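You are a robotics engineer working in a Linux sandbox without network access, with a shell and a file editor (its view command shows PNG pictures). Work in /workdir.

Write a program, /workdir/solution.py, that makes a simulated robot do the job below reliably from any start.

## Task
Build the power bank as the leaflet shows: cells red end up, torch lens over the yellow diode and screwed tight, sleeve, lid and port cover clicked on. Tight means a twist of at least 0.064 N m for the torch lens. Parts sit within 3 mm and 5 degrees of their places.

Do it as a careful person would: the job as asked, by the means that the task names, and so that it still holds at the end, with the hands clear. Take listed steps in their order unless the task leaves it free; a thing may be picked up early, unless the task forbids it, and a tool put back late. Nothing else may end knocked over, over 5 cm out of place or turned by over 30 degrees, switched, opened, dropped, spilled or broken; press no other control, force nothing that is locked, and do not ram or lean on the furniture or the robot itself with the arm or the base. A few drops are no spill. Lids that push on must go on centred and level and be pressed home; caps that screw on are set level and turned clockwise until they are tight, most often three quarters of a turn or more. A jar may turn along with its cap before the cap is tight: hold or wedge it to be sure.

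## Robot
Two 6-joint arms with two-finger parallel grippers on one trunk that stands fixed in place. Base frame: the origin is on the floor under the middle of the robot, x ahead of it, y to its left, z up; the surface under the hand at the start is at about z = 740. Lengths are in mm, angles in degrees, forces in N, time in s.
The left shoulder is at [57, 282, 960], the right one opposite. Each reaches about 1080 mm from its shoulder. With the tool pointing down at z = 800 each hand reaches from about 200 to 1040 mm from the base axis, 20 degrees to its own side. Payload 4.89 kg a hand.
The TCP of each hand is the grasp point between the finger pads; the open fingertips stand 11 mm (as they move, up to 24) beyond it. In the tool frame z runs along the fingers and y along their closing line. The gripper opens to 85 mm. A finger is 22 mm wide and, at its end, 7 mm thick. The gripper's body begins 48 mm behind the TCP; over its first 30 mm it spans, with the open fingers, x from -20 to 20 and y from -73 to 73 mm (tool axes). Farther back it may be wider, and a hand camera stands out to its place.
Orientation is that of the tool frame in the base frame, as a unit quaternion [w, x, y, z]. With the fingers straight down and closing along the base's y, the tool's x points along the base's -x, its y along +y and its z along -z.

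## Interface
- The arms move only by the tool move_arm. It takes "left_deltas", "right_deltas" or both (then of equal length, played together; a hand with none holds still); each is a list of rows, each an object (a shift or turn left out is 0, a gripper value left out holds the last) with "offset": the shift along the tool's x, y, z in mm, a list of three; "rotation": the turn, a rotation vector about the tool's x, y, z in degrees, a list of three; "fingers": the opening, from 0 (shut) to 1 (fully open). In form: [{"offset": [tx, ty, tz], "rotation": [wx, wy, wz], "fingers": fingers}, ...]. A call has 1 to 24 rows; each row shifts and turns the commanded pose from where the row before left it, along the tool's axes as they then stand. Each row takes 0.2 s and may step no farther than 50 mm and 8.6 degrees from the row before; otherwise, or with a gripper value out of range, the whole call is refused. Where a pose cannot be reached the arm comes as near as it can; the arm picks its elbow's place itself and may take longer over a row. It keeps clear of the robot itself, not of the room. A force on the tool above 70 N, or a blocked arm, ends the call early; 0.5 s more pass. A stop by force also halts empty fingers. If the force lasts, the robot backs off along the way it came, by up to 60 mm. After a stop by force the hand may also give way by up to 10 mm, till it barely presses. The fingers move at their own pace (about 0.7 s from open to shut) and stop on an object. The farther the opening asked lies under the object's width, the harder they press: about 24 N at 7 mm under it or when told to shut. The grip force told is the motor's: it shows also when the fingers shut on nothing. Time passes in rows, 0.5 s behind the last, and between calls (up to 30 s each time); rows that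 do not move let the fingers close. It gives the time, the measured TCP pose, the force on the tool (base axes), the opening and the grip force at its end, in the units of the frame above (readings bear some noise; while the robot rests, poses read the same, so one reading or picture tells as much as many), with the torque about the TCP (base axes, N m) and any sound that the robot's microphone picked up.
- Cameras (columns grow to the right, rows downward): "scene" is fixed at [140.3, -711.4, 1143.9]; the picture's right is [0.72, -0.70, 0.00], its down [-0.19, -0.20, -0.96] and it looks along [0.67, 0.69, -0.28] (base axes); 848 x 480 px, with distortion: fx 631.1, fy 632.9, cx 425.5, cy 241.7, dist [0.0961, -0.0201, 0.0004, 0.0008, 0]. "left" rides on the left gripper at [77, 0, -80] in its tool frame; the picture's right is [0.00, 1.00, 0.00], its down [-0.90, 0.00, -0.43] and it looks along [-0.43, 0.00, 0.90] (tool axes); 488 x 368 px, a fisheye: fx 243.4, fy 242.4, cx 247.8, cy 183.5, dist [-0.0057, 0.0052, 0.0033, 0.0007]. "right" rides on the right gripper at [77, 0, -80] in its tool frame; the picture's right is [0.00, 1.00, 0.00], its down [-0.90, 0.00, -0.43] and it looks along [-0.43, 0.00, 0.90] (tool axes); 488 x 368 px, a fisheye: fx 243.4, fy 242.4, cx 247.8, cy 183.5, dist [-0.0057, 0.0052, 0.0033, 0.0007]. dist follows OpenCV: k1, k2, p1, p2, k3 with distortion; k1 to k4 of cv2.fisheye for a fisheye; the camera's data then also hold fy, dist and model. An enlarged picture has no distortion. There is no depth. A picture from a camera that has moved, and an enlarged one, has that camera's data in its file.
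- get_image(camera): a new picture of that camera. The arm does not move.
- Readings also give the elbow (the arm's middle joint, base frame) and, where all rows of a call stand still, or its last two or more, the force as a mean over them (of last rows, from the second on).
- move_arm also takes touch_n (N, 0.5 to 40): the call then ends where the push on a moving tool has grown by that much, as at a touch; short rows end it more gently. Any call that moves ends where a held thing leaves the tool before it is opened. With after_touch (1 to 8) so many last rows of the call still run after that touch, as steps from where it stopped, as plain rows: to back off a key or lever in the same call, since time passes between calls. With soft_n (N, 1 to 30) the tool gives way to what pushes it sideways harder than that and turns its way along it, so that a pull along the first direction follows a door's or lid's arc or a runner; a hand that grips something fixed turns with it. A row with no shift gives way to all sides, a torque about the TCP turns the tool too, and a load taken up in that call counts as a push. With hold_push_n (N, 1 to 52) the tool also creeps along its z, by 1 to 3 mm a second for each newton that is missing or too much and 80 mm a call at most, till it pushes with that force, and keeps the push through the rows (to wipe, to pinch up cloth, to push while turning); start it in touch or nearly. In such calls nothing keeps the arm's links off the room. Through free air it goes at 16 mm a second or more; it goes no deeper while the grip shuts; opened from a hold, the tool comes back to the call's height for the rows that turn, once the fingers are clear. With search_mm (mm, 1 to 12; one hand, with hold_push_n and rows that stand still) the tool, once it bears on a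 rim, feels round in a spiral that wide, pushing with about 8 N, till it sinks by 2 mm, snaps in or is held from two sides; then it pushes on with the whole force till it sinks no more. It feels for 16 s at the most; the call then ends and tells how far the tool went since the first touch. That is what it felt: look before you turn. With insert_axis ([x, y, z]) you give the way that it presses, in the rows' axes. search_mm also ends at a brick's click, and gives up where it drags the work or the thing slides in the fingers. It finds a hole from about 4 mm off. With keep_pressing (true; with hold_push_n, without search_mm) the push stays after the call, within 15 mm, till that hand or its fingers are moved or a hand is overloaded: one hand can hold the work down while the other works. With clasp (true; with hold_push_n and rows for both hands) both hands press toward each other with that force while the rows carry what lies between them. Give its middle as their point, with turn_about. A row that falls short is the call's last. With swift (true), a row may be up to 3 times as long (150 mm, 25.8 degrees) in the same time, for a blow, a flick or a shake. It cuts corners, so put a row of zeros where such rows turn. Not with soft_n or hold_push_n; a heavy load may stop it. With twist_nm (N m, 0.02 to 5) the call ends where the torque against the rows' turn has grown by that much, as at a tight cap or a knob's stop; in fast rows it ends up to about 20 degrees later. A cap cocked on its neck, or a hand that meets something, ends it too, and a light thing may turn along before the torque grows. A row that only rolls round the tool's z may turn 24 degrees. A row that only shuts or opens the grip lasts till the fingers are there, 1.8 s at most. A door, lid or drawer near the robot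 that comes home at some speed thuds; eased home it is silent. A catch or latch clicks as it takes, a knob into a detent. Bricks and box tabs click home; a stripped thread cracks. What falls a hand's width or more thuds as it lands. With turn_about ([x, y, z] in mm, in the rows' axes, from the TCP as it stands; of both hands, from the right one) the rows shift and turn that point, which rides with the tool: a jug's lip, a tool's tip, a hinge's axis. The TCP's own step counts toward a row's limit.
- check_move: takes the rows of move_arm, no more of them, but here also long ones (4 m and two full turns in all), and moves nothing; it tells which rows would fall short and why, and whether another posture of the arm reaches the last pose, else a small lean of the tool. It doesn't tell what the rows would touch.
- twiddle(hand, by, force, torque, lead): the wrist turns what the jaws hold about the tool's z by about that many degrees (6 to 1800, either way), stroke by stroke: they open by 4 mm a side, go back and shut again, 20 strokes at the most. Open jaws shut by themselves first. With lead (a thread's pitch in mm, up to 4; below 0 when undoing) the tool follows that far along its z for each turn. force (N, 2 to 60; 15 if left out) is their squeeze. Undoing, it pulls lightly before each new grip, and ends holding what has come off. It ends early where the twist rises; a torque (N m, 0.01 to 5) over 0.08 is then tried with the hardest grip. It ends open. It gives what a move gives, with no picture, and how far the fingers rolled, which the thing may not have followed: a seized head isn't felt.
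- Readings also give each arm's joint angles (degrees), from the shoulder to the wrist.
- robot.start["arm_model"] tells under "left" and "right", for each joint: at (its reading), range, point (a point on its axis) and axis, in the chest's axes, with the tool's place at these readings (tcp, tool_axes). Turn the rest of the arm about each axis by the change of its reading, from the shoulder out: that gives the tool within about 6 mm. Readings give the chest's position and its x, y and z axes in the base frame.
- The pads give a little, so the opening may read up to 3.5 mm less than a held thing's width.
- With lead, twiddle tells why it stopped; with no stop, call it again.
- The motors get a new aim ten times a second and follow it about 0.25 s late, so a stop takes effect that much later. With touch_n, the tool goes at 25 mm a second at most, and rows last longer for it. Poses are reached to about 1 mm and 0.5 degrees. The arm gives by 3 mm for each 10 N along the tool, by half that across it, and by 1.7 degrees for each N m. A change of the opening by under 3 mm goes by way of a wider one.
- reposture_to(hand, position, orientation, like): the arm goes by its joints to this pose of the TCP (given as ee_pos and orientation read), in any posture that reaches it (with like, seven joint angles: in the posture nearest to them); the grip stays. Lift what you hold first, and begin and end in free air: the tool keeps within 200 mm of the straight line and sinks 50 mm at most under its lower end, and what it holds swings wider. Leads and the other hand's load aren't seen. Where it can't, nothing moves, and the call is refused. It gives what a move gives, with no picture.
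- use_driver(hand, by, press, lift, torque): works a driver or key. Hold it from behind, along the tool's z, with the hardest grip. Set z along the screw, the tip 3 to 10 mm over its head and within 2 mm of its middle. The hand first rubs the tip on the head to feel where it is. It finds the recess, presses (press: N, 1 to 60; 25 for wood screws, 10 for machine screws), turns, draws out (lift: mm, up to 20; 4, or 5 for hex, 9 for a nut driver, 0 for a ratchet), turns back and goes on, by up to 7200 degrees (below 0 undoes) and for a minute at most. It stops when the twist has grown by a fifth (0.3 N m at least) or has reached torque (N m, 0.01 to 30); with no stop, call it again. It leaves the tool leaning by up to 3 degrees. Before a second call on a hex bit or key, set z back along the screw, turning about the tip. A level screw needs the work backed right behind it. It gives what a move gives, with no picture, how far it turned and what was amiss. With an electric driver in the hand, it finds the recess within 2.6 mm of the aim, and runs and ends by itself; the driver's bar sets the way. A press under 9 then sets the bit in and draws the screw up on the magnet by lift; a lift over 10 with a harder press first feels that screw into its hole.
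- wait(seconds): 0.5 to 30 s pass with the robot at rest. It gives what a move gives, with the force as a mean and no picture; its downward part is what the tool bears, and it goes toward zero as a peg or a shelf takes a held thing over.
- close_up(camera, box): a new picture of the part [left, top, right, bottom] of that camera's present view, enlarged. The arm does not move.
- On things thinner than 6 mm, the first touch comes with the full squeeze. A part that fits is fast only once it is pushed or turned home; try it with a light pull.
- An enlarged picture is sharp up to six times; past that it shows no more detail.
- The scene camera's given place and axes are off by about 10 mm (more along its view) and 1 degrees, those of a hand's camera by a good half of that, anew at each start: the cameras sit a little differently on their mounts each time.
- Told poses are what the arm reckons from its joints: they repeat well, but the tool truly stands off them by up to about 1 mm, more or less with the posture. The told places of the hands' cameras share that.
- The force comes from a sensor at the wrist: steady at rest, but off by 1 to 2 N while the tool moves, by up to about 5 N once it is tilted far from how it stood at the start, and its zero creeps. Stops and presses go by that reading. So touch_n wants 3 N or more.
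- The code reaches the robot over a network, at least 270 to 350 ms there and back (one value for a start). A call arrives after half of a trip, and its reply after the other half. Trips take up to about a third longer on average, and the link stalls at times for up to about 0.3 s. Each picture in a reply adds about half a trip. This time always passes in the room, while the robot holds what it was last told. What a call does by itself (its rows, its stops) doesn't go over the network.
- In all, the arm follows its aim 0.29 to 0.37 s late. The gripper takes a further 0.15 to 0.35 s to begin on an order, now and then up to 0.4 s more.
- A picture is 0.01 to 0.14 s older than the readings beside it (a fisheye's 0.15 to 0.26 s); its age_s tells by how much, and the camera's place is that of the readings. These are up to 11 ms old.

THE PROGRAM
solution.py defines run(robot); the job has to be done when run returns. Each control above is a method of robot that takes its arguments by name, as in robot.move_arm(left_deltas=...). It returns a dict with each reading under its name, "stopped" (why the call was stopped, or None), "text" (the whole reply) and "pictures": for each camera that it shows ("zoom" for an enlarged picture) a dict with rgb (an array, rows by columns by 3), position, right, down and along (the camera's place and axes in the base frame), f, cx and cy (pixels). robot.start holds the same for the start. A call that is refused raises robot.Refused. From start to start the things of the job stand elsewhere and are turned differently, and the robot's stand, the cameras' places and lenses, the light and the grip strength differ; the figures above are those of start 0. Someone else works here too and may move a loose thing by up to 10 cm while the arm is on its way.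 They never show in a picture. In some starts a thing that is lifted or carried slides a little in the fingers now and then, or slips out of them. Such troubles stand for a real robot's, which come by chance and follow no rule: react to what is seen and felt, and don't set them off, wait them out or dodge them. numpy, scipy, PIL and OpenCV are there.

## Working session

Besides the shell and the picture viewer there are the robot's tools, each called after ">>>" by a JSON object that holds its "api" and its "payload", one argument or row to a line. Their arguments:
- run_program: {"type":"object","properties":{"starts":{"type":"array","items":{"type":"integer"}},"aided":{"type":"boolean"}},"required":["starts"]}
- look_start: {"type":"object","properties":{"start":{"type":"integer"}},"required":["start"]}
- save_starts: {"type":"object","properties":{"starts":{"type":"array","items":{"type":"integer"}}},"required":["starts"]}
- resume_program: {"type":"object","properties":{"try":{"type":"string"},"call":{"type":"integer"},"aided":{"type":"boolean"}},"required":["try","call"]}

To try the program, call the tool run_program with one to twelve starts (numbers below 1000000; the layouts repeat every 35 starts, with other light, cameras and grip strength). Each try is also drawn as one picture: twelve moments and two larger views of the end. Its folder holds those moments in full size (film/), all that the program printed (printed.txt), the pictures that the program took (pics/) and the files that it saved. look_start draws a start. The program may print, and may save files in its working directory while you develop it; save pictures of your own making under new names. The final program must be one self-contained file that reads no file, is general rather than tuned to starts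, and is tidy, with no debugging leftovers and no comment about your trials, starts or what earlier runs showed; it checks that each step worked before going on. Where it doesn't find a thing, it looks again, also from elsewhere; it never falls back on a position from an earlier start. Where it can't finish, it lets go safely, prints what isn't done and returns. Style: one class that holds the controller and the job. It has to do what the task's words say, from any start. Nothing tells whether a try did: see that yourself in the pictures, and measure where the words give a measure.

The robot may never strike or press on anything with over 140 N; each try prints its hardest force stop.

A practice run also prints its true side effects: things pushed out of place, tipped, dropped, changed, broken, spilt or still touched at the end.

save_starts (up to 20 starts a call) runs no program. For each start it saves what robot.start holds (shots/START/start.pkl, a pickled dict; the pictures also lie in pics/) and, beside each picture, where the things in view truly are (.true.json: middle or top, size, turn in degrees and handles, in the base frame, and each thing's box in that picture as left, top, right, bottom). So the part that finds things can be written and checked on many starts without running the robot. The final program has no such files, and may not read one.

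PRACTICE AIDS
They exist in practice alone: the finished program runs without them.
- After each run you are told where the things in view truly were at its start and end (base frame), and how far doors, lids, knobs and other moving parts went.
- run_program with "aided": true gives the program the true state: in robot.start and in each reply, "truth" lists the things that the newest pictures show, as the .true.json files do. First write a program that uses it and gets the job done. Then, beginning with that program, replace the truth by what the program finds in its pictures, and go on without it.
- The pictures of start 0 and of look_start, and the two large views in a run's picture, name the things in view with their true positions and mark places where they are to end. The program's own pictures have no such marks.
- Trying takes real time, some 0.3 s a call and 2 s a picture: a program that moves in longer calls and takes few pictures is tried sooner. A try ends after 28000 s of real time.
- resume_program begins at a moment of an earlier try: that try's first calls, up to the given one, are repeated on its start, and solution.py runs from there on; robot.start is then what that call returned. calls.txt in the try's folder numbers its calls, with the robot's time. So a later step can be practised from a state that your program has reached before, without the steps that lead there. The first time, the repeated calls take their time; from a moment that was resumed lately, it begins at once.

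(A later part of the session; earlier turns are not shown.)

```bash
cd /workdir; grep -n -B14 -A22 "TROUBLE" runs/050_start71/log.txt | cut -c1-220 | head -130
```

```text
130-    measure deep holder [864.86 -45.57 754.46] yaw 89.9 tilt 0.2 d [0.17 0.42 0.46] [ 0.18 -0.02  0.  ] sc 0.96 | mid [864.9 -45.6 769.5] true [865.0, -45.0, 769.0] -90.0 0
131-    ===== STEP 2 cell at call 76 real 357
132-    attempt at call 76
133-    plan fit cell [804.87  86.86 747.99] yaw -0.0 tilt 0.0 0.2s right cost 23.2 grasp [-3.4   0.   74.69] tilt 8 open 34 rolls 20 12
134-77 t218/359 r fit>sight_stack>travel n13 at [873.6, -4.2, 888.5] F [0.0, -1.2, -1.2] Tz 0.02 w 85.3  
135-78 pic#30 right fit>sight_stack>look
136-    measure deep holder [864.6  -45.4  754.77] yaw -90.1 tilt 0.2 d [-0.34 -0.67  0.77] [-0.2  -0.03 -0.01] sc 0.97 | mid [864.7 -45.4 769.8] true [865.0, -45.0, 769.0] -90.0 0
137-79 t223/362 r fit>pick>travel n8 at [802.7, 84.7, 854.6] F [0.5, -1.6, -0.2] Tz 0.03 w 34.0  
138-80 pic#31 right pick>glance>look
139-    detect cell ['[805.01  85.84 747.99] yaw -0.0 tilt 0.0 sc 1.00'] | mid [805.   85.8 780.5] true [805.0, 87.0, 780.0] -27.0 0
140-81 t226/366 r fit>pick>lower n9 at [803.1, 83.5, 822.2] F [-0.9, -0.1, 0.9] Tz -0.01 w 34.0  
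141-    lowered True off [ 0.49  0.07 -0.49] [0.19 0.12 0.33] slack 57
142-82 t228/367 r fit>pick>grip n1 at [803.1, 83.5, 822.4] F [-0.2, -0.6, 0.9] Tz 0.01 w 18.1  
143-83 t230/369 r fit>travel n10 at [807.8, 76.0, 905.4] F [-0.8, 0.6, 0.6] Tz -0.03 w 0.0 stopped in row 7 (right hand): the held thing left the tool; the commanded pose is now the measured one 
144:    TROUBLE the cell left the fingers
145-    SEARCH cell 3 [-59. 126.   0.]
146-84 t235/373 r visit>travel>travel n20 at [460.8, -399.9, 1018.8] F [0.2, -0.2, 0.5] Tz -0.01 w 0.0  
147-85 t239/376 l overlook>visit>travel n15 at [755.2, 103.9, 973.6] F [0.0, 0.0, -0.3] Tz 0.0 w 85.3  
148-86 pic#32 left overlook>visit>look
149-    candidates ['[809.  86. 773.] tilt 1 sc 1.00', '[837.  75. 784.] tilt 57 sc 1.00']
150-87 t258/401 l inspect>visit>travel n17 at [787.5, 54.6, 909.3] F [0.1, -0.1, -0.4] Tz 0.01 w 85.3  
151-88 pic#33 left inspect>visit>look
152-89 t262/404 l inspect>visit>travel n11 at [806.3, 96.4, 898.9] F [0.2, 0.1, -0.4] Tz 0.0 w 85.3  
153-90 pic#34 left inspect>visit>look
154-91 t266/407 l inspect>visit>travel n12 at [799.7, 90.7, 899.7] F [0.0, -0.2, -0.4] Tz 0.0 w 85.3  
155-92 pic#35 left inspect>visit>look
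156-93 t270/411 l inspect>visit>travel n12 at [800.0, 81.9, 899.3] F [0.0, 0.4, 0.0] Tz 0.01 w 85.3  
157-94 pic#36 left inspect>visit>look
158-95 t274/414 l inspect>visit>travel n11 at [818.3, 123.6, 909.6] F [0.0, 0.0, -0.2] Tz 0.0 w 85.3  
159-96 pic#37 left inspect>visit>look
160-    INSPECT cell pics 33 from [808.82  86.26 773.23] -> True [805.68  87.24 747.99] yaw 0.0 tilt 0.1 sc 1.00 vis 1.00 (0, 50) [805.7   87.16 748.  ] yaw 0.0 tilt 0.0 | mid [805.7  87.2 780.5] true [806.0, 87.0, 780.0
161-    SEARCH END missing 0
162-    attempt at call 96
163-    plan fit cell [805.7   87.16 748.  ] yaw 0.0 tilt 0.0 0.2s right cost 22.3 grasp [-3.4   0.   74.69] tilt 8 open 34 rolls 20 12
164-    measure deep holder [864.59 -45.39 754.78] yaw -90.1 tilt 0.2 d [-0.   -0.01  0.78] [-0.22 -0.03 -0.  ] sc 0.97 | mid [864.7 -45.4 769.8] true [865.0, -45.0, 769.0] -90.0 0
165-97 t286/431 l pick>travel>travel n21 at [459.3, 399.8, 1020.2] F [0.6, 0.0, 0.0] Tz 0.01 w 85.3  
166-98 t292/435 r fit>pick>travel n21 at [803.2, 85.2, 854.0] F [-0.1, -0.2, 0.2] Tz -0.01 w 34.0  
--
342-198 t528/638 l fit>confirm>travel n6 at [849.1, -63.4, 911.2] F [0.1, 0.0, -0.5] Tz -0.01 w 84.8  
343-199 pic#65 left fit>confirm>look
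344-    measure cell [853.53 -66.21 753.85] yaw -29.2 tilt 0.1 d [ 0.67 -0.62 -0.15] [-0.06  0.    0.  ] sc 1.00 | mid [853.5 -66.2 786.3] true [854.0, -66.0, 786.0] 119.0 0
345-    ===== STEP 11 cell at call 199 real 639
346-    attempt at call 199
347-    plan fit cell [744.36 254.61 747.99] yaw -0.0 tilt 0.0 0.1s left cost 20.4 grasp [-3.4   0.   74.69] tilt 8 open 34 rolls 3 -5
348-    measure deep holder [864.09 -44.39 754.6 ] yaw -89.7 tilt 0.2 d [0.61 0.46 0.6 ] [-0.16  0.18 -0.5 ] sc 0.90 | mid [864.1 -44.4 769.6] true [864.0, -44.0, 769.0] -90.0 0
349-200 t533/642 l fit>pick>travel n14 at [740.9, 254.5, 855.1] F [-0.1, -0.2, 0.1] Tz 0.01 w 34.0  
350-201 pic#66 left pick>glance>look
351-    detect cell ['[745.35 255.03 747.99] yaw -0.0 tilt 0.0 sc 1.00'] | mid [745.4 255.  780.5] true [745.0, 255.0, 780.0] -90.0 0
352-202 t536/645 l fit>pick>lower n9 at [741.8, 254.9, 822.8] F [0.2, 0.1, -0.2] Tz -0.01 w 34.0  
353-    lowered True off [-0.16 -0.14  0.12] [-0.   -0.03 -0.  ] slack 253
354-203 t538/647 l fit>pick>grip n1 at [741.7, 254.9, 822.8] F [0.3, 0.2, -0.1] Tz -0.01 w 18.5  
355-204 t541/650 l fit>travel n16 at [788.5, 106.4, 908.3] F [-0.5, 1.3, -0.1] Tz -0.02 w 0.0 stopped in row 11 (left hand): the held thing left the tool; the commanded pose is now the measured one 
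356:    TROUBLE the cell left the fingers
357-    SEARCH cell 3 [-98. 226.   0.]
358-205 t545/652 l overlook>visit>travel n9 at [711.6, 200.9, 973.4] F [0.6, 0.3, -0.2] Tz -0.01 w 85.3  {'heard': 'thud, thud, thud'}
359-206 pic#67 left overlook>visit>look
360-    candidates ['[850.  69. 777.] tilt 35 sc 0.59', '[880. 187. 807.] tilt 11 sc 0.56']
361-207 t564/687 l inspect>visit>travel n18 at [828.6, 39.5, 911.8] F [0.6, 0.3, 0.3] Tz 0.01 w 85.3  
362-208 pic#68 left inspect>visit>look
363-209 t568/690 l inspect>visit>travel n11 at [847.0, 80.5, 902.0] F [0.4, 0.3, -0.6] Tz -0.01 w 85.3  
364-210 pic#69 left inspect>visit>look
365-211 t572/693 l inspect>visit>travel n11 at [840.9, 74.3, 902.1] F [0.5, 0.2, -0.4] Tz -0.01 w 85.3  
366-212 pic#70 left inspect>visit>look
367-213 t576/695 l inspect>visit>travel n12 at [841.3, 65.5, 902.0] F [0.3, 0.6, -0.1] Tz -0.01 w 85.3  
368-214 pic#71 left inspect>visit>look
369-215 t580/698 l inspect>visit>travel n11 at [859.8, 107.4, 912.8] F [0.2, 0.2, 0.2] Tz 0.01 w 85.3  
370-216 pic#72 left inspect>visit>look
371-    INSPECT cell pics 68 from [850.44  69.16 776.53] -> False [894.38  30.66 750.73] yaw -138.6 tilt 57.2 sc 0.11 vis 1.00 (0, 50) False | mid [850.4  69.2 776.5] true [853.0, -2.0, 786.0] -18.0 0 6s
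372-217 t592/721 l inspect>visit>travel n24 at [862.4, 147.6, 940.0] F [0.7, -0.2, -0.5] Tz 0.0 w 85.3  
373-218 t594/722 l inspect>visit>travel n5 at [863.1, 152.8, 942.6] F [0.5, 0.1, -0.3] Tz -0.01 w 85.3  
374-219 pic#73 left inspect>visit>look
375-220 t598/725 l inspect>visit>travel n11 at [875.7, 196.5, 932.9] F [0.6, 0.1, -0.5] Tz -0.01 w 85.3  
376-221 pic#74 left inspect>visit>look
377-222 t602/728 l inspect>visit>travel n11 at [869.4, 190.6, 933.0] F [0.3, 0.4, -0.2] Tz -0.01 w 85.3  
378-223 pic#75 left inspect>visit>look
```

```bash
cd /workdir; grep -n -E "TROUBLE|SEARCH|INSPECT|candidates \['|STEP|glance" runs/050_start73/log.txt | cut -c1-260 | head -120;  grep -n -B10 -A3 -m1 "TROUBLE" runs/050_start73/log.txt | cut -c1-220
```

```text
88:    ===== STEP 0 minus plate at call 51 real 250
96:56 pic#24 right pick>glance>look
111:    ===== STEP 1 deep holder at call 65 real 286
116:67 pic#27 right pick>glance>look
131:    ===== STEP 2 cell at call 76 real 311
139:81 pic#31 left pick>glance>look
154:    ===== STEP 3 cell at call 90 real 335
159:92 pic#34 left pick>glance>look
176:    ===== STEP 4 cell at call 103 real 359
181:105 pic#37 left pick>glance>look
196:    ===== STEP 5 cell at call 114 real 383
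201:116 pic#40 left pick>glance>look
216:    ===== STEP 6 cell at call 125 real 408
221:127 pic#43 left pick>glance>look
236:    ===== STEP 7 cell at call 136 real 433
241:138 pic#46 left pick>glance>look
256:    ===== STEP 8 cell at call 147 real 457
261:149 pic#49 left pick>glance>look
276:    ===== STEP 9 cell at call 158 real 481
281:160 pic#52 left pick>glance>look
296:    ===== STEP 10 cell at call 169 real 502
301:171 pic#55 left pick>glance>look
316:    ===== STEP 11 cell at call 180 real 530
321:182 pic#58 left pick>glance>look
327:    TROUBLE the cell left the fingers
328:    SEARCH cell 3 [-114.  277.    0.]
331:    candidates ['[735. 347. 777.] tilt 70 sc 0.60', '[744. 370. 871.] tilt 10 sc 0.44']
342:    INSPECT cell pics 60 from [735.1  347.23 776.93] -> False [738.51 321.48 767.09] yaw 139.0 tilt 83.8 sc 0.60 vis 0.87 (10, 180) False | mid [735.1 347.2 776.9] true [741.0, 354.0, 764.0] 176.0 111 8s
345:    candidates ['[770. 147. 796.] tilt 4 sc 0.62', '[733. 145. 793.] tilt 12 sc 0.62']
357:    INSPECT cell pics 66 from [770.48 146.54 795.72] -> False [736.94 156.49 764.13] yaw 81.7 tilt 11.5 sc 0.14 vis 1.00 (0, 50) False | mid [770.5 146.5 795.7] true [853.0, 49.0, 786.0] 40.0 0 6s
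369:    INSPECT cell pics 71 from [732.61 145.43 792.59] -> False [751.72 128.   767.93] yaw 108.2 tilt 34.4 sc 0.10 vis 1.00 (0, 50) False | mid [732.6 145.4 792.6] true [853.0, 49.0, 786.0] 40.0 0 8s
373:    candidates ['[795.  96. 772.] tilt 49 sc 0.59', '[742. 375. 778.] tilt 51 sc 0.49']
384:    INSPECT cell pics 77 from [794.89  95.75 771.96] -> False [840.71  77.5  749.96] yaw 143.0 tilt 43.8 sc 0.04 vis 1.00 (0, 50) False | mid [794.9  95.7 772. ] true [853.0, 49.0, 786.0] 40.0 0 8s
385:    SEARCH END missing 1
386:    SEARCH cell 49 [-90 200   0]
389:    candidates ['[818.  79. 810.] tilt 12 sc 0.61', '[844. 124. 786.] tilt 39 sc 0.56']
400:    INSPECT cell pics 83 from [818.34  79.45 810.47] -> False [808.45  76.18 768.26] yaw 23.5 tilt 62.0 sc 0.23 vis 0.91 (0, 50) False | mid [818.3  79.4 810.5] true [853.0, 49.0, 786.0] 40.0 0 8s
412:    INSPECT cell pics 88 from [843.99 124.15 785.97] -> False [895.98 176.78 769.74] yaw -83.0 tilt 48.9 sc 0.01 vis 1.00 (0, 50) False | mid [844.  124.2 786. ] true [853.0, 49.0, 786.0] 40.0 0 6s
415:    candidates ['[1009.  183.  792.] tilt 3 sc 0.38', '[880. 301. 811.] tilt 8 sc 0.31']
418:    candidates ['[726. 326. 783.] tilt 83 sc 0.39', '[726. 325. 783.] tilt 97 sc 0.38']
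421:    candidates ['[875. 286. 837.] tilt 43 sc 0.59', '[761. 483. 820.] tilt 7 sc 0.46']
432:    INSPECT cell pics 96 from [874.53 285.63 837.33] -> False [868.56 286.71 762.78] yaw 101.6 tilt 22.6 sc 0.18 vis 0.96 (0, 50) False | mid [874.5 285.6 837.3] true [741.0, 354.0, 764.0] 176.0 111 9s
435:    candidates ['[889. 342. 852.] tilt 59 sc 0.44', '[980. 387. 836.] tilt 31 sc 0.41']
438:    candidates ['[726. 355. 777.] tilt 121 sc 0.83', '[703. 356. 799.] tilt 112 sc 0.65']
449:    INSPECT cell pics 103 from [725.72 355.13 777.23] -> True [739.76 322.03 764.29] yaw 75.3 tilt 87.8 sc 0.71 vis 0.78 (10, 180) [739.76 322.03 764.29] yaw 89.2 tilt 87.8 | mid [740.2 354.5 765.6] true [741.0, 354.0, 764.0] 176.0 111 8s
450:    SEARCH END missing 0
455:289 pic#108 left pick>glance>look
456:    glance False moved [0. 0. 0.] [0. 0. 0.] sc 0.19 | mid [740.2 354.5 765.6] true [741.0, 354.0, 764.0] 176.0 111
468:    INSPECT cell pics 109 from [740.24 354.5  765.57] -> False [741.94 362.52 762.15] yaw 172.8 tilt 70.4 sc 0.36 vis 1.00 (10, 180) False | mid [740.2 354.5 765.6] true [741.0, 354.0, 764.0] 176.0 111 8s
469:    TROUBLE the cell was not where it had been seen
470:    SEARCH cell 3 [-125.  317.    0.]
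473:    candidates ['[865. 250. 809.] tilt 6 sc 0.76', '[730. 349. 788.] tilt 62 sc 0.61']
484:    INSPECT cell pics 115 from [865.36 250.13 808.52] -> False [865.17 268.06 761.36] yaw 3.3 tilt 17.7 sc 0.19 vis 1.00 (0, 50) False | mid [865.4 250.1 808.5] true [741.0, 354.0, 764.0] 176.0 111 6s
496:    INSPECT cell pics 120 from [729.63 348.93 787.54] -> False [742.86 367.04 759.58] yaw -33.6 tilt 68.8 sc 0.39 vis 1.00 (10, 180) False | mid [729.6 348.9 787.5] true [741.0, 354.0, 764.0] 176.0 111 8s
499:    candidates ['[714. 183. 807.] tilt 18 sc 0.62', '[721. 222. 800.] tilt 4 sc 0.56']
511:    INSPECT cell pics 126 from [713.54 182.94 807.4 ] -> False [737.71 174.89 764.8 ] yaw -0.0 tilt 3.9 sc 0.17 vis 1.00 (0, 50) False | mid [713.5 182.9 807.4] true [741.0, 354.0, 764.0] 176.0 111 7s
523:    INSPECT cell pics 131 from [720.52 221.54 799.51] -> False [738.49 217.16 761.43] yaw -0.2 tilt 4.0 sc 0.16 vis 1.00 (0, 50) False | mid [720.5 221.5 799.5] true [741.0, 354.0, 764.0] 176.0 111 9s
527:    candidates ['[880. 264. 812.] tilt 9 sc 0.72', '[736. 349. 782.] tilt 168 sc 0.59']
538:    INSPECT cell pics 137 from [879.73 263.75 811.62] -> False [901.32 258.38 761.62] yaw -0.4 tilt 18.0 sc 0.31 vis 1.00 (0, 50) False | mid [879.7 263.8 811.6] true [741.0, 354.0, 764.0] 176.0 111 8s
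539:    SEARCH END missing 1
540:    SEARCH cell 49 [-90 200   0]
543:    candidates ['[853. 117. 775.] tilt 38 sc 0.59', '[849. 120. 780.] tilt 38 sc 0.59']
554:    INSPECT cell pics 143 from [853.11 116.83 775.31] -> False [831.27  85.83 755.48] yaw -11.4 tilt 50.3 sc 0.11 vis 1.00 (0, 50) False | mid [853.1 116.8 775.3] true [853.0, 49.0, 786.0] 40.0 0 6s
557:    candidates ['[813. 162. 798.] tilt 1 sc 0.62', '[1005.  184.  798.] tilt 5 sc 0.38']
568:    INSPECT cell pics 149 from [812.59 162.38 798.23] -> False [811.15 180.75 747.95] yaw -0.0 tilt 1.1 sc 0.11 vis 1.00 (0, 50) False | mid [812.6 162.4 798.2] true [853.0, 49.0, 786.0] 40.0 0 8s
571:    candidates ['[725. 344. 780.] tilt 70 sc 0.40', '[725. 323. 785.] tilt 97 sc 0.42']
574:    candidates ['[875. 286. 837.] tilt 43 sc 0.61', '[736. 347. 776.] tilt 51 sc 0.49']
585:    INSPECT cell pics 156 from [874.59 285.73 837.37] -> False [882.64 303.46 793.55] yaw 73.6 tilt 29.4 sc 0.13 vis 1.00 (0, 50) False | mid [874.6 285.7 837.4] true [741.0, 354.0, 764.0] 176.0 111 8s
588:    candidates ['[916. 394. 826.] tilt 90 sc 0.52', '[878. 394. 827.] tilt 90 sc 0.52']
599:    INSPECT cell pics 162 from [915.51 393.56 826.27] -> False [922.11 395.11 830.47] yaw 32.4 tilt 91.2 sc 0.16 vis 0.51 (10, 180) False | mid [915.5 393.6 826.3] true [741.0, 354.0, 764.0] 176.0 111 9s
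611:    INSPECT cell pics 167 from [877.52 393.83 826.89] -> False [947.87 394.31 802.67] yaw -89.7 tilt 90.0 sc 0.24 vis 0.47 (10, 180) False | mid [877.5 393.8 826.9] true [741.0, 354.0, 764.0] 176.0 111 8s
614:    candidates ['[727. 355. 776.] tilt 120 sc 0.84', '[747. 363. 755.] tilt 133 sc 0.68']
625:    INSPECT cell pics 173 from [726.62 355.09 775.99] -> False [739.26 327.67 764.81] yaw 142.7 tilt 31.4 sc 0.25 vis 0.92 (10, 180) False | mid [726.6 355.1 776. ] true [741.0, 354.0, 764.0] 176.0 111 6s
637:    INSPECT cell pics 178 from [746.64 363.06 755.2 ] -> False [739.82 335.29 765.76] yaw 113.1 tilt 31.9 sc 0.23 vis 1.00 (10, 180) False | mid [746.6 363.1 755.2] true [741.0, 354.0, 764.0] 176.0 111 6s
640:    candidates ['[771. 122. 797.] tilt 2 sc 0.56', '[815.  41. 834.] tilt 12 sc 0.50']
651:    INSPECT cell pics 184 from [770.9  121.76 797.44] -> False [767.31 120.81 761.71] yaw -0.4 tilt 6.8 sc 0.12 vis 1.00 (0, 50) False | mid [770.9 121.8 797.4] true [853.0, 49.0, 786.0] 40.0 0 6s
654:    candidates ['[1041.   55.  804.] tilt 11 sc 0.50', '[1071.   58.  845.] tilt 5 sc 0.50']
657:    candidates ['[619. -77. 803.] tilt 9 sc 0.25', '[640. -98. 781.] tilt 1 sc 0.22']
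661:    candidates ['[849. -62. 802.] tilt 8 sc 0.56', '[ 810. -250.  790.] tilt 14 sc 0.38']
672:    INSPECT cell pics 192 from [849.41 -61.84 801.57] -> False [846.21 -50.29 788.49] yaw -2.0 tilt 15.8 sc 0.12 vis 1.00 (0, 50) False | mid [849.4 -61.8 801.6] true [875.0, -37.0, 786.0] -112.0 0 7s
675:    candidates ['[ 913. -323.  784.] tilt 42 sc 0.41', '[ 845. -284.  808.] tilt 6 sc 0.38']
678:    candidates ['[ 614. -199.  782.] tilt 54 sc 0.41', '[ 520. -290.  773.] tilt 50 sc 0.41']
681:    candidates ['[ 772. -370.  875.] tilt 65 sc 0.50', '[ 780. -354.  831.] tilt 15 sc 0.47']
684:    candidates ['[ 823. -350.  809.] tilt 14 sc 0.53', '[ 824. -352.  824.] tilt 13 sc 0.44']
695:    INSPECT cell pics 201 from [ 823.17 -350.49  808.73] -> False [ 833.84 -351.27  761.31] yaw 1.0 tilt 5.6 sc 0.11 vis 1.00 (0, 50) False | mid [ 823.2 -350.5  808.7] true [875.0, -37.0, 786.0] -112.0 0 9s
698:    candidates ['[ 635. -223.  758.] tilt 56 sc 0.44', '[ 619. -521.  783.] tilt 90 sc 0.52']
709:    INSPECT cell pics 207 from [ 618.68 -521.42  782.58] -> False [ 640.53 -561.89  762.96] yaw 98.0 tilt 87.6 sc 0.36 vis 0.59 (10, 180) False | mid [ 618.7 -521.4  782.6] true [875.0, -37.0, 786.0] -112.0 0 8s
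713:    candidates ['[732. 130. 797.] tilt 7 sc 0.59', '[779. 130. 792.] tilt 6 sc 0.53']
725:    INSPECT cell pics 213 from [731.7  130.04 796.65] -> False [711.74 144.41 751.43] yaw -10.7 tilt 30.8 sc 0.11 vis 1.00 (0, 50) False | mid [731.7 130.  796.6] true [853.0, 49.0, 786.0] 40.0 0 7s
728:    candidates ['[814. 169. 794.] tilt 8 sc 0.56', '[968. 326. 831.] tilt 88 sc 0.46']
731:    candidates ['[735. 348. 770.] tilt 110 sc 0.76', '[700. 322. 805.] tilt 53 sc 0.73']
743:    INSPECT cell pics 220 from [699.73 322.43 805.23] -> False [732.72 307.56 782.27] yaw -49.2 tilt 110.4 sc 0.39 vis 0.86 (10, 180) False | mid [699.7 322.4 805.2] true [741.0, 354.0, 764.0] 176.0 111 6s
746:    candidates ['[736. 267. 798.] tilt 3 sc 0.62', '[738. 343. 784.] tilt 70 sc 0.58']
758:    INSPECT cell pics 226 from [735.75 267.2  797.52] -> False [749.84 243.16 770.24] yaw 158.4 tilt 36.4 sc 0.11 vis 1.00 (0, 50) False | mid [735.7 267.2 797.5] true [741.0, 354.0, 764.0] 176.0 111 7s
770:    INSPECT cell pics 231 from [737.61 343.2  783.73] -> False [736.86 328.66 766.7 ] yaw 77.8 tilt 15.1 sc 0.25 vis 1.00 (10, 180) False | mid [737.6 343.2 783.7] true [741.0, 354.0, 764.0] 176.0 111 7s
773:    candidates ['[963. 226. 780.] tilt 64 sc 0.47', '[921. 327. 859.] tilt 59 sc 0.41']
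776:    candidates ['[708. 344. 800.] tilt 55 sc 0.56', '[724. 330. 787.] tilt 47 sc 0.51']
788:    INSPECT cell pics 238 from [707.78 343.91 800.42] -> False [741.1  327.46 761.21] yaw 131.3 tilt 80.3 sc 0.46 vis 0.84 (10, 180) False | mid [707.8 343.9 800.4] true [741.0, 354.0, 764.0] 176.0 111 7s
800:    INSPECT cell pics 243 from [723.65 330.3  787.23] -> False [741.91 361.85 761.78] yaw -42.0 tilt 70.0 sc 0.36 vis 1.00 (10, 180) False | mid [723.6 330.3 787.2] true [741.0, 354.0, 764.0] 176.0 111 8s
803:    candidates ['[821.  33. 831.] tilt 41 sc 0.66', '[813.  -1. 849.] tilt 51 sc 0.56']
815:    INSPECT cell pics 249 from [821.5   32.68 831.08] -> False [832.03   5.37 809.18] yaw 44.5 tilt 34.2 sc 0.22 vis 1.00 (0, 50) False | mid [821.5  32.7 831.1] true [853.0, 26.0, 786.0] -138.0 0 7s
827:    INSPECT cell pics 254 from [812.69  -1.14 849.36] -> False [840.83 -14.26 808.92] yaw 67.7 tilt 38.5 sc 0.23 vis 1.00 (0, 50) False | mid [812.7  -1.1 849.4] true [853.0, 5.0, 786.0] -100.0 0 8s
831:    candidates ['[1028.  -28.  795.] tilt 3 sc 0.81', '[ 922. -121.  801.] tilt 51 sc 0.50']
843:    INSPECT cell pics 260 from [1027.68  -27.78  794.86] -> False [1030.82  -13.17  765.  ] yaw 1.8 tilt 12.7 sc 0.15 vis 0.69 (0, 50) False | mid [1027.7  -27.8  794.9] true [875.0, -37.0, 786.0] -112.0 0 8s
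847:    candidates ['[ 619. -113.  795.] tilt 3 sc 0.25', '[ 680. -113.  769.] tilt 58 sc 0.25']
851:    candidates ['[866. -57. 793.] tilt 3 sc 0.50', '[ 880. -181.  788.] tilt 37 sc 0.50']
854:    candidates ['[878. -75. 803.] tilt 14 sc 0.62', '[878. -58. 808.] tilt 8 sc 0.47']
866:    INSPECT cell pics 268 from [878.21 -74.51 802.9 ] -> False [884.26 -70.39 749.15] yaw 165.5 tilt 44.0 sc 0.11 vis 1.00 (0, 50) False | mid [878.2 -74.5 802.9] true [875.0, -37.0, 786.0] -112.0 0 6s
869:    candidates ['[ 664. -229.  789.] tilt 14 sc 0.31', '[ 665. -246.  785.] tilt 15 sc 0.28']
872:    candidates ['[ 835. -346.  787.] tilt 37 sc 0.52', '[ 811. -316.  812.] tilt 12 sc 0.47']
884:    INSPECT cell pics 275 from [ 834.54 -345.98  787.09] -> False [ 794.15 -325.99  759.36] yaw 13.3 tilt 46.6 sc 0.16 vis 1.00 (0, 50) False | mid [ 834.5 -346.   787.1] true [875.0, -37.0, 786.0] -112.0 0 8s
887:    candidates ['[ 916. -231.  808.] tilt 7 sc 0.66', '[ 912. -385.  839.] tilt 9 sc 0.47']
899:    INSPECT cell pics 281 from [ 915.68 -231.37  807.68] -> False [ 880.59 -186.45  755.94] yaw 8.0 tilt 45.2 sc 0.13 vis 1.00 (0, 50) False | mid [ 915.7 -231.4  807.7] true [875.0, -37.0, 786.0] -112.0 0 5s
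902:    candidates ['[ 623. -469.  837.] tilt 4 sc 0.44', '[ 627. -527.  804.] tilt 72 sc 0.52']
914:    INSPECT cell pics 287 from [ 627.14 -527.34  804.1 ] -> False [ 631.41 -571.89  786.81] yaw 175.8 tilt 89.6 sc 0.27 vis 0.97 (10, 180) False | mid [ 627.1 -527.3  804.1] true [875.0, -37.0, 786.0] -112.0 0 6s
918:    candidates ['[790. 112. 800.] tilt 56 sc 0.59', '[793. 101. 792.] tilt 57 sc 0.56']
929:    INSPECT cell pics 293 from [789.59 112.03 800.45] -> False [763.19 124.4  760.46] yaw -5.8 tilt 36.2 sc 0.01 vis 0.92 (10, 180) False | mid [789.6 112.  800.4] true [853.0, 49.0, 786.0] 40.0 0 7s
933:    candidates ['[883.  83. 802.] tilt 11 sc 0.56', '[880.  76. 810.] tilt 11 sc 0.53']
944:    INSPECT cell pics 299 from [882.64  83.18 801.6 ] -> False [882.02 127.84 788.67] yaw 110.2 tilt 91.1 sc 0.11 vis 0.94 (10, 180) False | mid [882.6  83.2 801.6] true [875.0, 48.0, 786.0] -19.0 0 8s
948:    candidates ['[447. 278. 773.] tilt 53 sc 0.03', '[450.  46. 777.] tilt 49 sc 0.02']
317-    attempt at call 180
318-    plan fit cell [743.98 305.07 747.99] yaw -0.0 tilt 0.0 0.0s left cost 19.8 grasp [-3.4   0.   74.69] tilt 8 open 34 rolls -2 7
319-    measure deep holder [863.61   5.76 754.58] yaw -89.4 tilt 0.3 d [-0.09 -0.27  0.58] [-0.07  0.26  0.17] sc 1.00 | mid [863.6   5.7 769.6] true [864.0, 5.0, 769.0] 90.0 0
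320-181 t437/534 l fit>pick>travel n14 at [740.8, 305.4, 855.1] F [-0.1, 0.0, 0.8] Tz 0.03 w 34.0  
321-182 pic#58 left pick>glance>look
322-    detect cell ['[744.76 305.42 747.98] yaw -0.0 tilt 0.0 sc 1.00'] | mid [744.8 305.4 780.5] true [745.0, 305.0, 780.0] -90.0 0
323-183 t440/537 l fit>pick>lower n9 at [740.9, 305.8, 822.3] F [0.5, -0.9, -0.6] Tz 0.04 w 34.0  
324-    lowered True off [-0.47  0.37 -0.38] [ 0.1   0.09 -0.15] slack 265
325-184 t442/538 l fit>pick>grip n1 at [740.9, 305.9, 822.5] F [0.2, -0.4, -1.0] Tz 0.04 w 18.5  
326-185 t444/550 l fit>travel n16 at [756.7, 258.4, 905.8] F [0.1, 1.1, -0.9] Tz -0.01 w 0.0 stopped in row 8 (left hand): the held thing left the tool; the commanded pose is now the measured one 
327:    TROUBLE the cell left the fingers
328-    SEARCH cell 3 [-114.  277.    0.]
329-186 t448/560 l overlook>visit>travel n8 at [695.4, 295.2, 973.8] F [0.1, 0.1, -0.6] Tz 0.02 w 85.1  
330-187 pic#59 left overlook>visit>look
```

```bash
cd /workdir; ls; ls runs | tail -20; wc -l src/*; cat dev/mode.py; cat dev/tv.py
```

```text
dev
ef.py
lib0.py
m1.py
m2.py
m3.py
m4.py
m5.py
m6.py
mont.py
pics
runs
shots
solution.py
src
start0
tmp
truthlist.py
042_start17
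043_start17
044_start17
045_start17
046_start17
047_start17
048_start56
049_start56
050_start62
050_start63
050_start64
050_start65
050_start66
050_start67
050_start68
050_start69
050_start70
050_start71
050_start72
050_start73
  143 src/a_geometry.py
  178 src/b_parts.py
  201 src/c_vision.py
   81 src/d_robot.py
  161 src/e_job.py
  802 src/f_class.py
 1566 total
import re as _re
m=_re.search(r'start(\d+)',os.getcwd()); N=int(m.group(1)) if m else -1
print('cwd',os.getcwd(),file=spy.log)
if N in (62,65,68) or N<0 and spy.rng.random()<0.3:
    print('(pop test)')
    call0,let0=b.call,b.let_go; cnt={'tw':0,'cover':0,'lens':0}
    def shove(arm):
        arm.aim=b.tool_pose(arm); b.grip(arm,0); z=arm.aim.copy(); n=len(b.sounds)
        for d in range(1,7):
            b.move(arm,[shifted(z,d*b.bench[:3,1])],rest=3)
            if len(b.sounds)>n: break
        b.move(arm,[z],rest=2); b.grip(arm,33); print('(test shove',b.sounds[n:],')')
    def call(control,**k):
        if control=='twiddle':
            cnt['tw']+=1
            if cnt['tw']==2 and N!=68: shove([a for a in b.arms if a.name==k['hand']][0])
        call0(control,**k)
    def let_go(arm,opening):
        if b.steps_done==17 and opening==37 and N==68 and not cnt['lens']: cnt['lens']=1; shove(arm)
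        if b.steps_done==18 and opening==24 and arm.load and not cnt['cover'] and N!=62:
            cnt['cover']=1; z=arm.aim.copy(); n=len(b.sounds); b.ease(arm,2.5); print('(test pull',b.sounds[n:],')')
        let0(arm,opening)
    b.call,b.let_go=call,let_go
    b.save=lambda:None
b.build()
import sys,pickle,time,glob,os
sys.path.insert(0,'/workdir'); sys.path.insert(0,'/workdir/dev')
from ef import grid
import core
from core import *
np.set_printoptions(suppress=True,linewidth=200,precision=2)
NONE=slab(1,1,0,1)
def desc(T):
    return f"{T[:3,3]} yaw {heading(T[:3,0]):.1f} tilt {slant(T[:3,2]):.1f}"
def draw(view,model,pose,rgb,others=NONE,k=1):
    seen=find_edges(view,model,pose,.7,others); im=cv2.resize(np.ascontiguousarray(rgb[...,::-1]),None,fx=k,fy=k)
    ok=seen.found&(abs(seen.offsets)<0.3+0.6*seen.pixel)
    for u,v,o in zip(pixels(view,seen.points),seen.visible,ok):
        if abs(u).max()<5000: cv2.circle(im,tuple(int(a) for a in ((u+.5)*k-.5)*16),20,(255,255,0) if o else (255,0,255) if v else (128,128,128),-1,cv2.LINE_AA,4)
    return im
def M(e,h=0): return Record(edges=e,solids=NONE-np.r_[0,0,999,[0]*13],height=h,play=.3)
def dims(V,model,x,pose,free,others=NONE,dof=(0,1,5),solids=None):
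    x=np.array(x,float); mk=lambda y:(M(model(*y)) if solids is None else Record(edges=model(*y),solids=solids,play=.3))
    for it in range(6):
        J=[];R=[]
        for v in V:
            s=find_edges(v,mk(x),pose,1.5 if it<2 else .8,others); cols=[]
            if not s.found.any(): continue
            for k in free:
                y=x.copy(); y[k]+=1e-3; s2=facing_edges(v,mk(y),pose); cols.append((((s2.points-s.points)*s.normals).sum(1)/1e-3)[s.found])
            J.append(np.c_[np.array(cols).T.reshape(s.found.sum(),-1),edge_slopes(s,pose)[:,dof]]); R.append(s.offsets[s.found])
        J=np.vstack(J);R=np.concatenate(R); d=robust_step(J,R,.3,np.ones(J.shape[1])*5,np.zeros(J.shape[1])); x[list(free)]+=d[:len(free)]; c=np.zeros(6); c[list(dof)]=d[len(free):]; pose=pose@nudge(c)
    print(x,desc(pose),'med',np.median(abs(R)).round(3),len(R)); return x,pose
def rundir(n):
    a=str(n).split('/'); return glob.glob(f'/workdir/runs/{int(a[0]):03d}_start'+(a[1] if a[1:] else '*'))[0]
def load(n):
    S=[]
    with open(rundir(n)+'/shots.stream','rb') as f:
        while True:
            try: z=pickle.load(f)
            except EOFError: return S
            z['rgb']=cv2.imdecode(z.pop('jpg'),cv2.IMREAD_COLOR); S.append(z)
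def view_of(z,mount=None):
    return make_view(z,z['mount'] if mount is None else mount,posed(z['tool'],np.vstack([finger_solids(z['w']),PALM])))
def label(im,t,sz=None):
    im=np.ascontiguousarray(im)
    if sz: k=sz/max(im.shape[:2]); im=cv2.resize(im,None,fx=k,fy=k,interpolation=cv2.INTER_AREA)
    cv2.putText(im,t,(3,14),0,.5,(0,255,255),1); return im
def fits(n):
    F=[]
    with open(rundir(n)+'/fits.stream','rb') as f:
        while True:
            try: F.append(pickle.load(f))
            except EOFError: return F
if __name__=='__main__':
    S=load(sys.argv[1]); cols,sz=int(sys.argv[2]),int(sys.argv[3]); idx=[]
    for a in sys.argv[4:]:
        idx+=list(range(int(a.split('-')[0]),min(len(S),int(a.split('-')[-1])+1))) if a[0].isdigit() else [i for i,z in enumerate(S) if a in z['who']]
    grid([label(S[i]['rgb'][...,::-1],f"{i} {S[i]['hand'][0]} {S[i]['who'][-28:]}",sz) for i in idx],cols)
```

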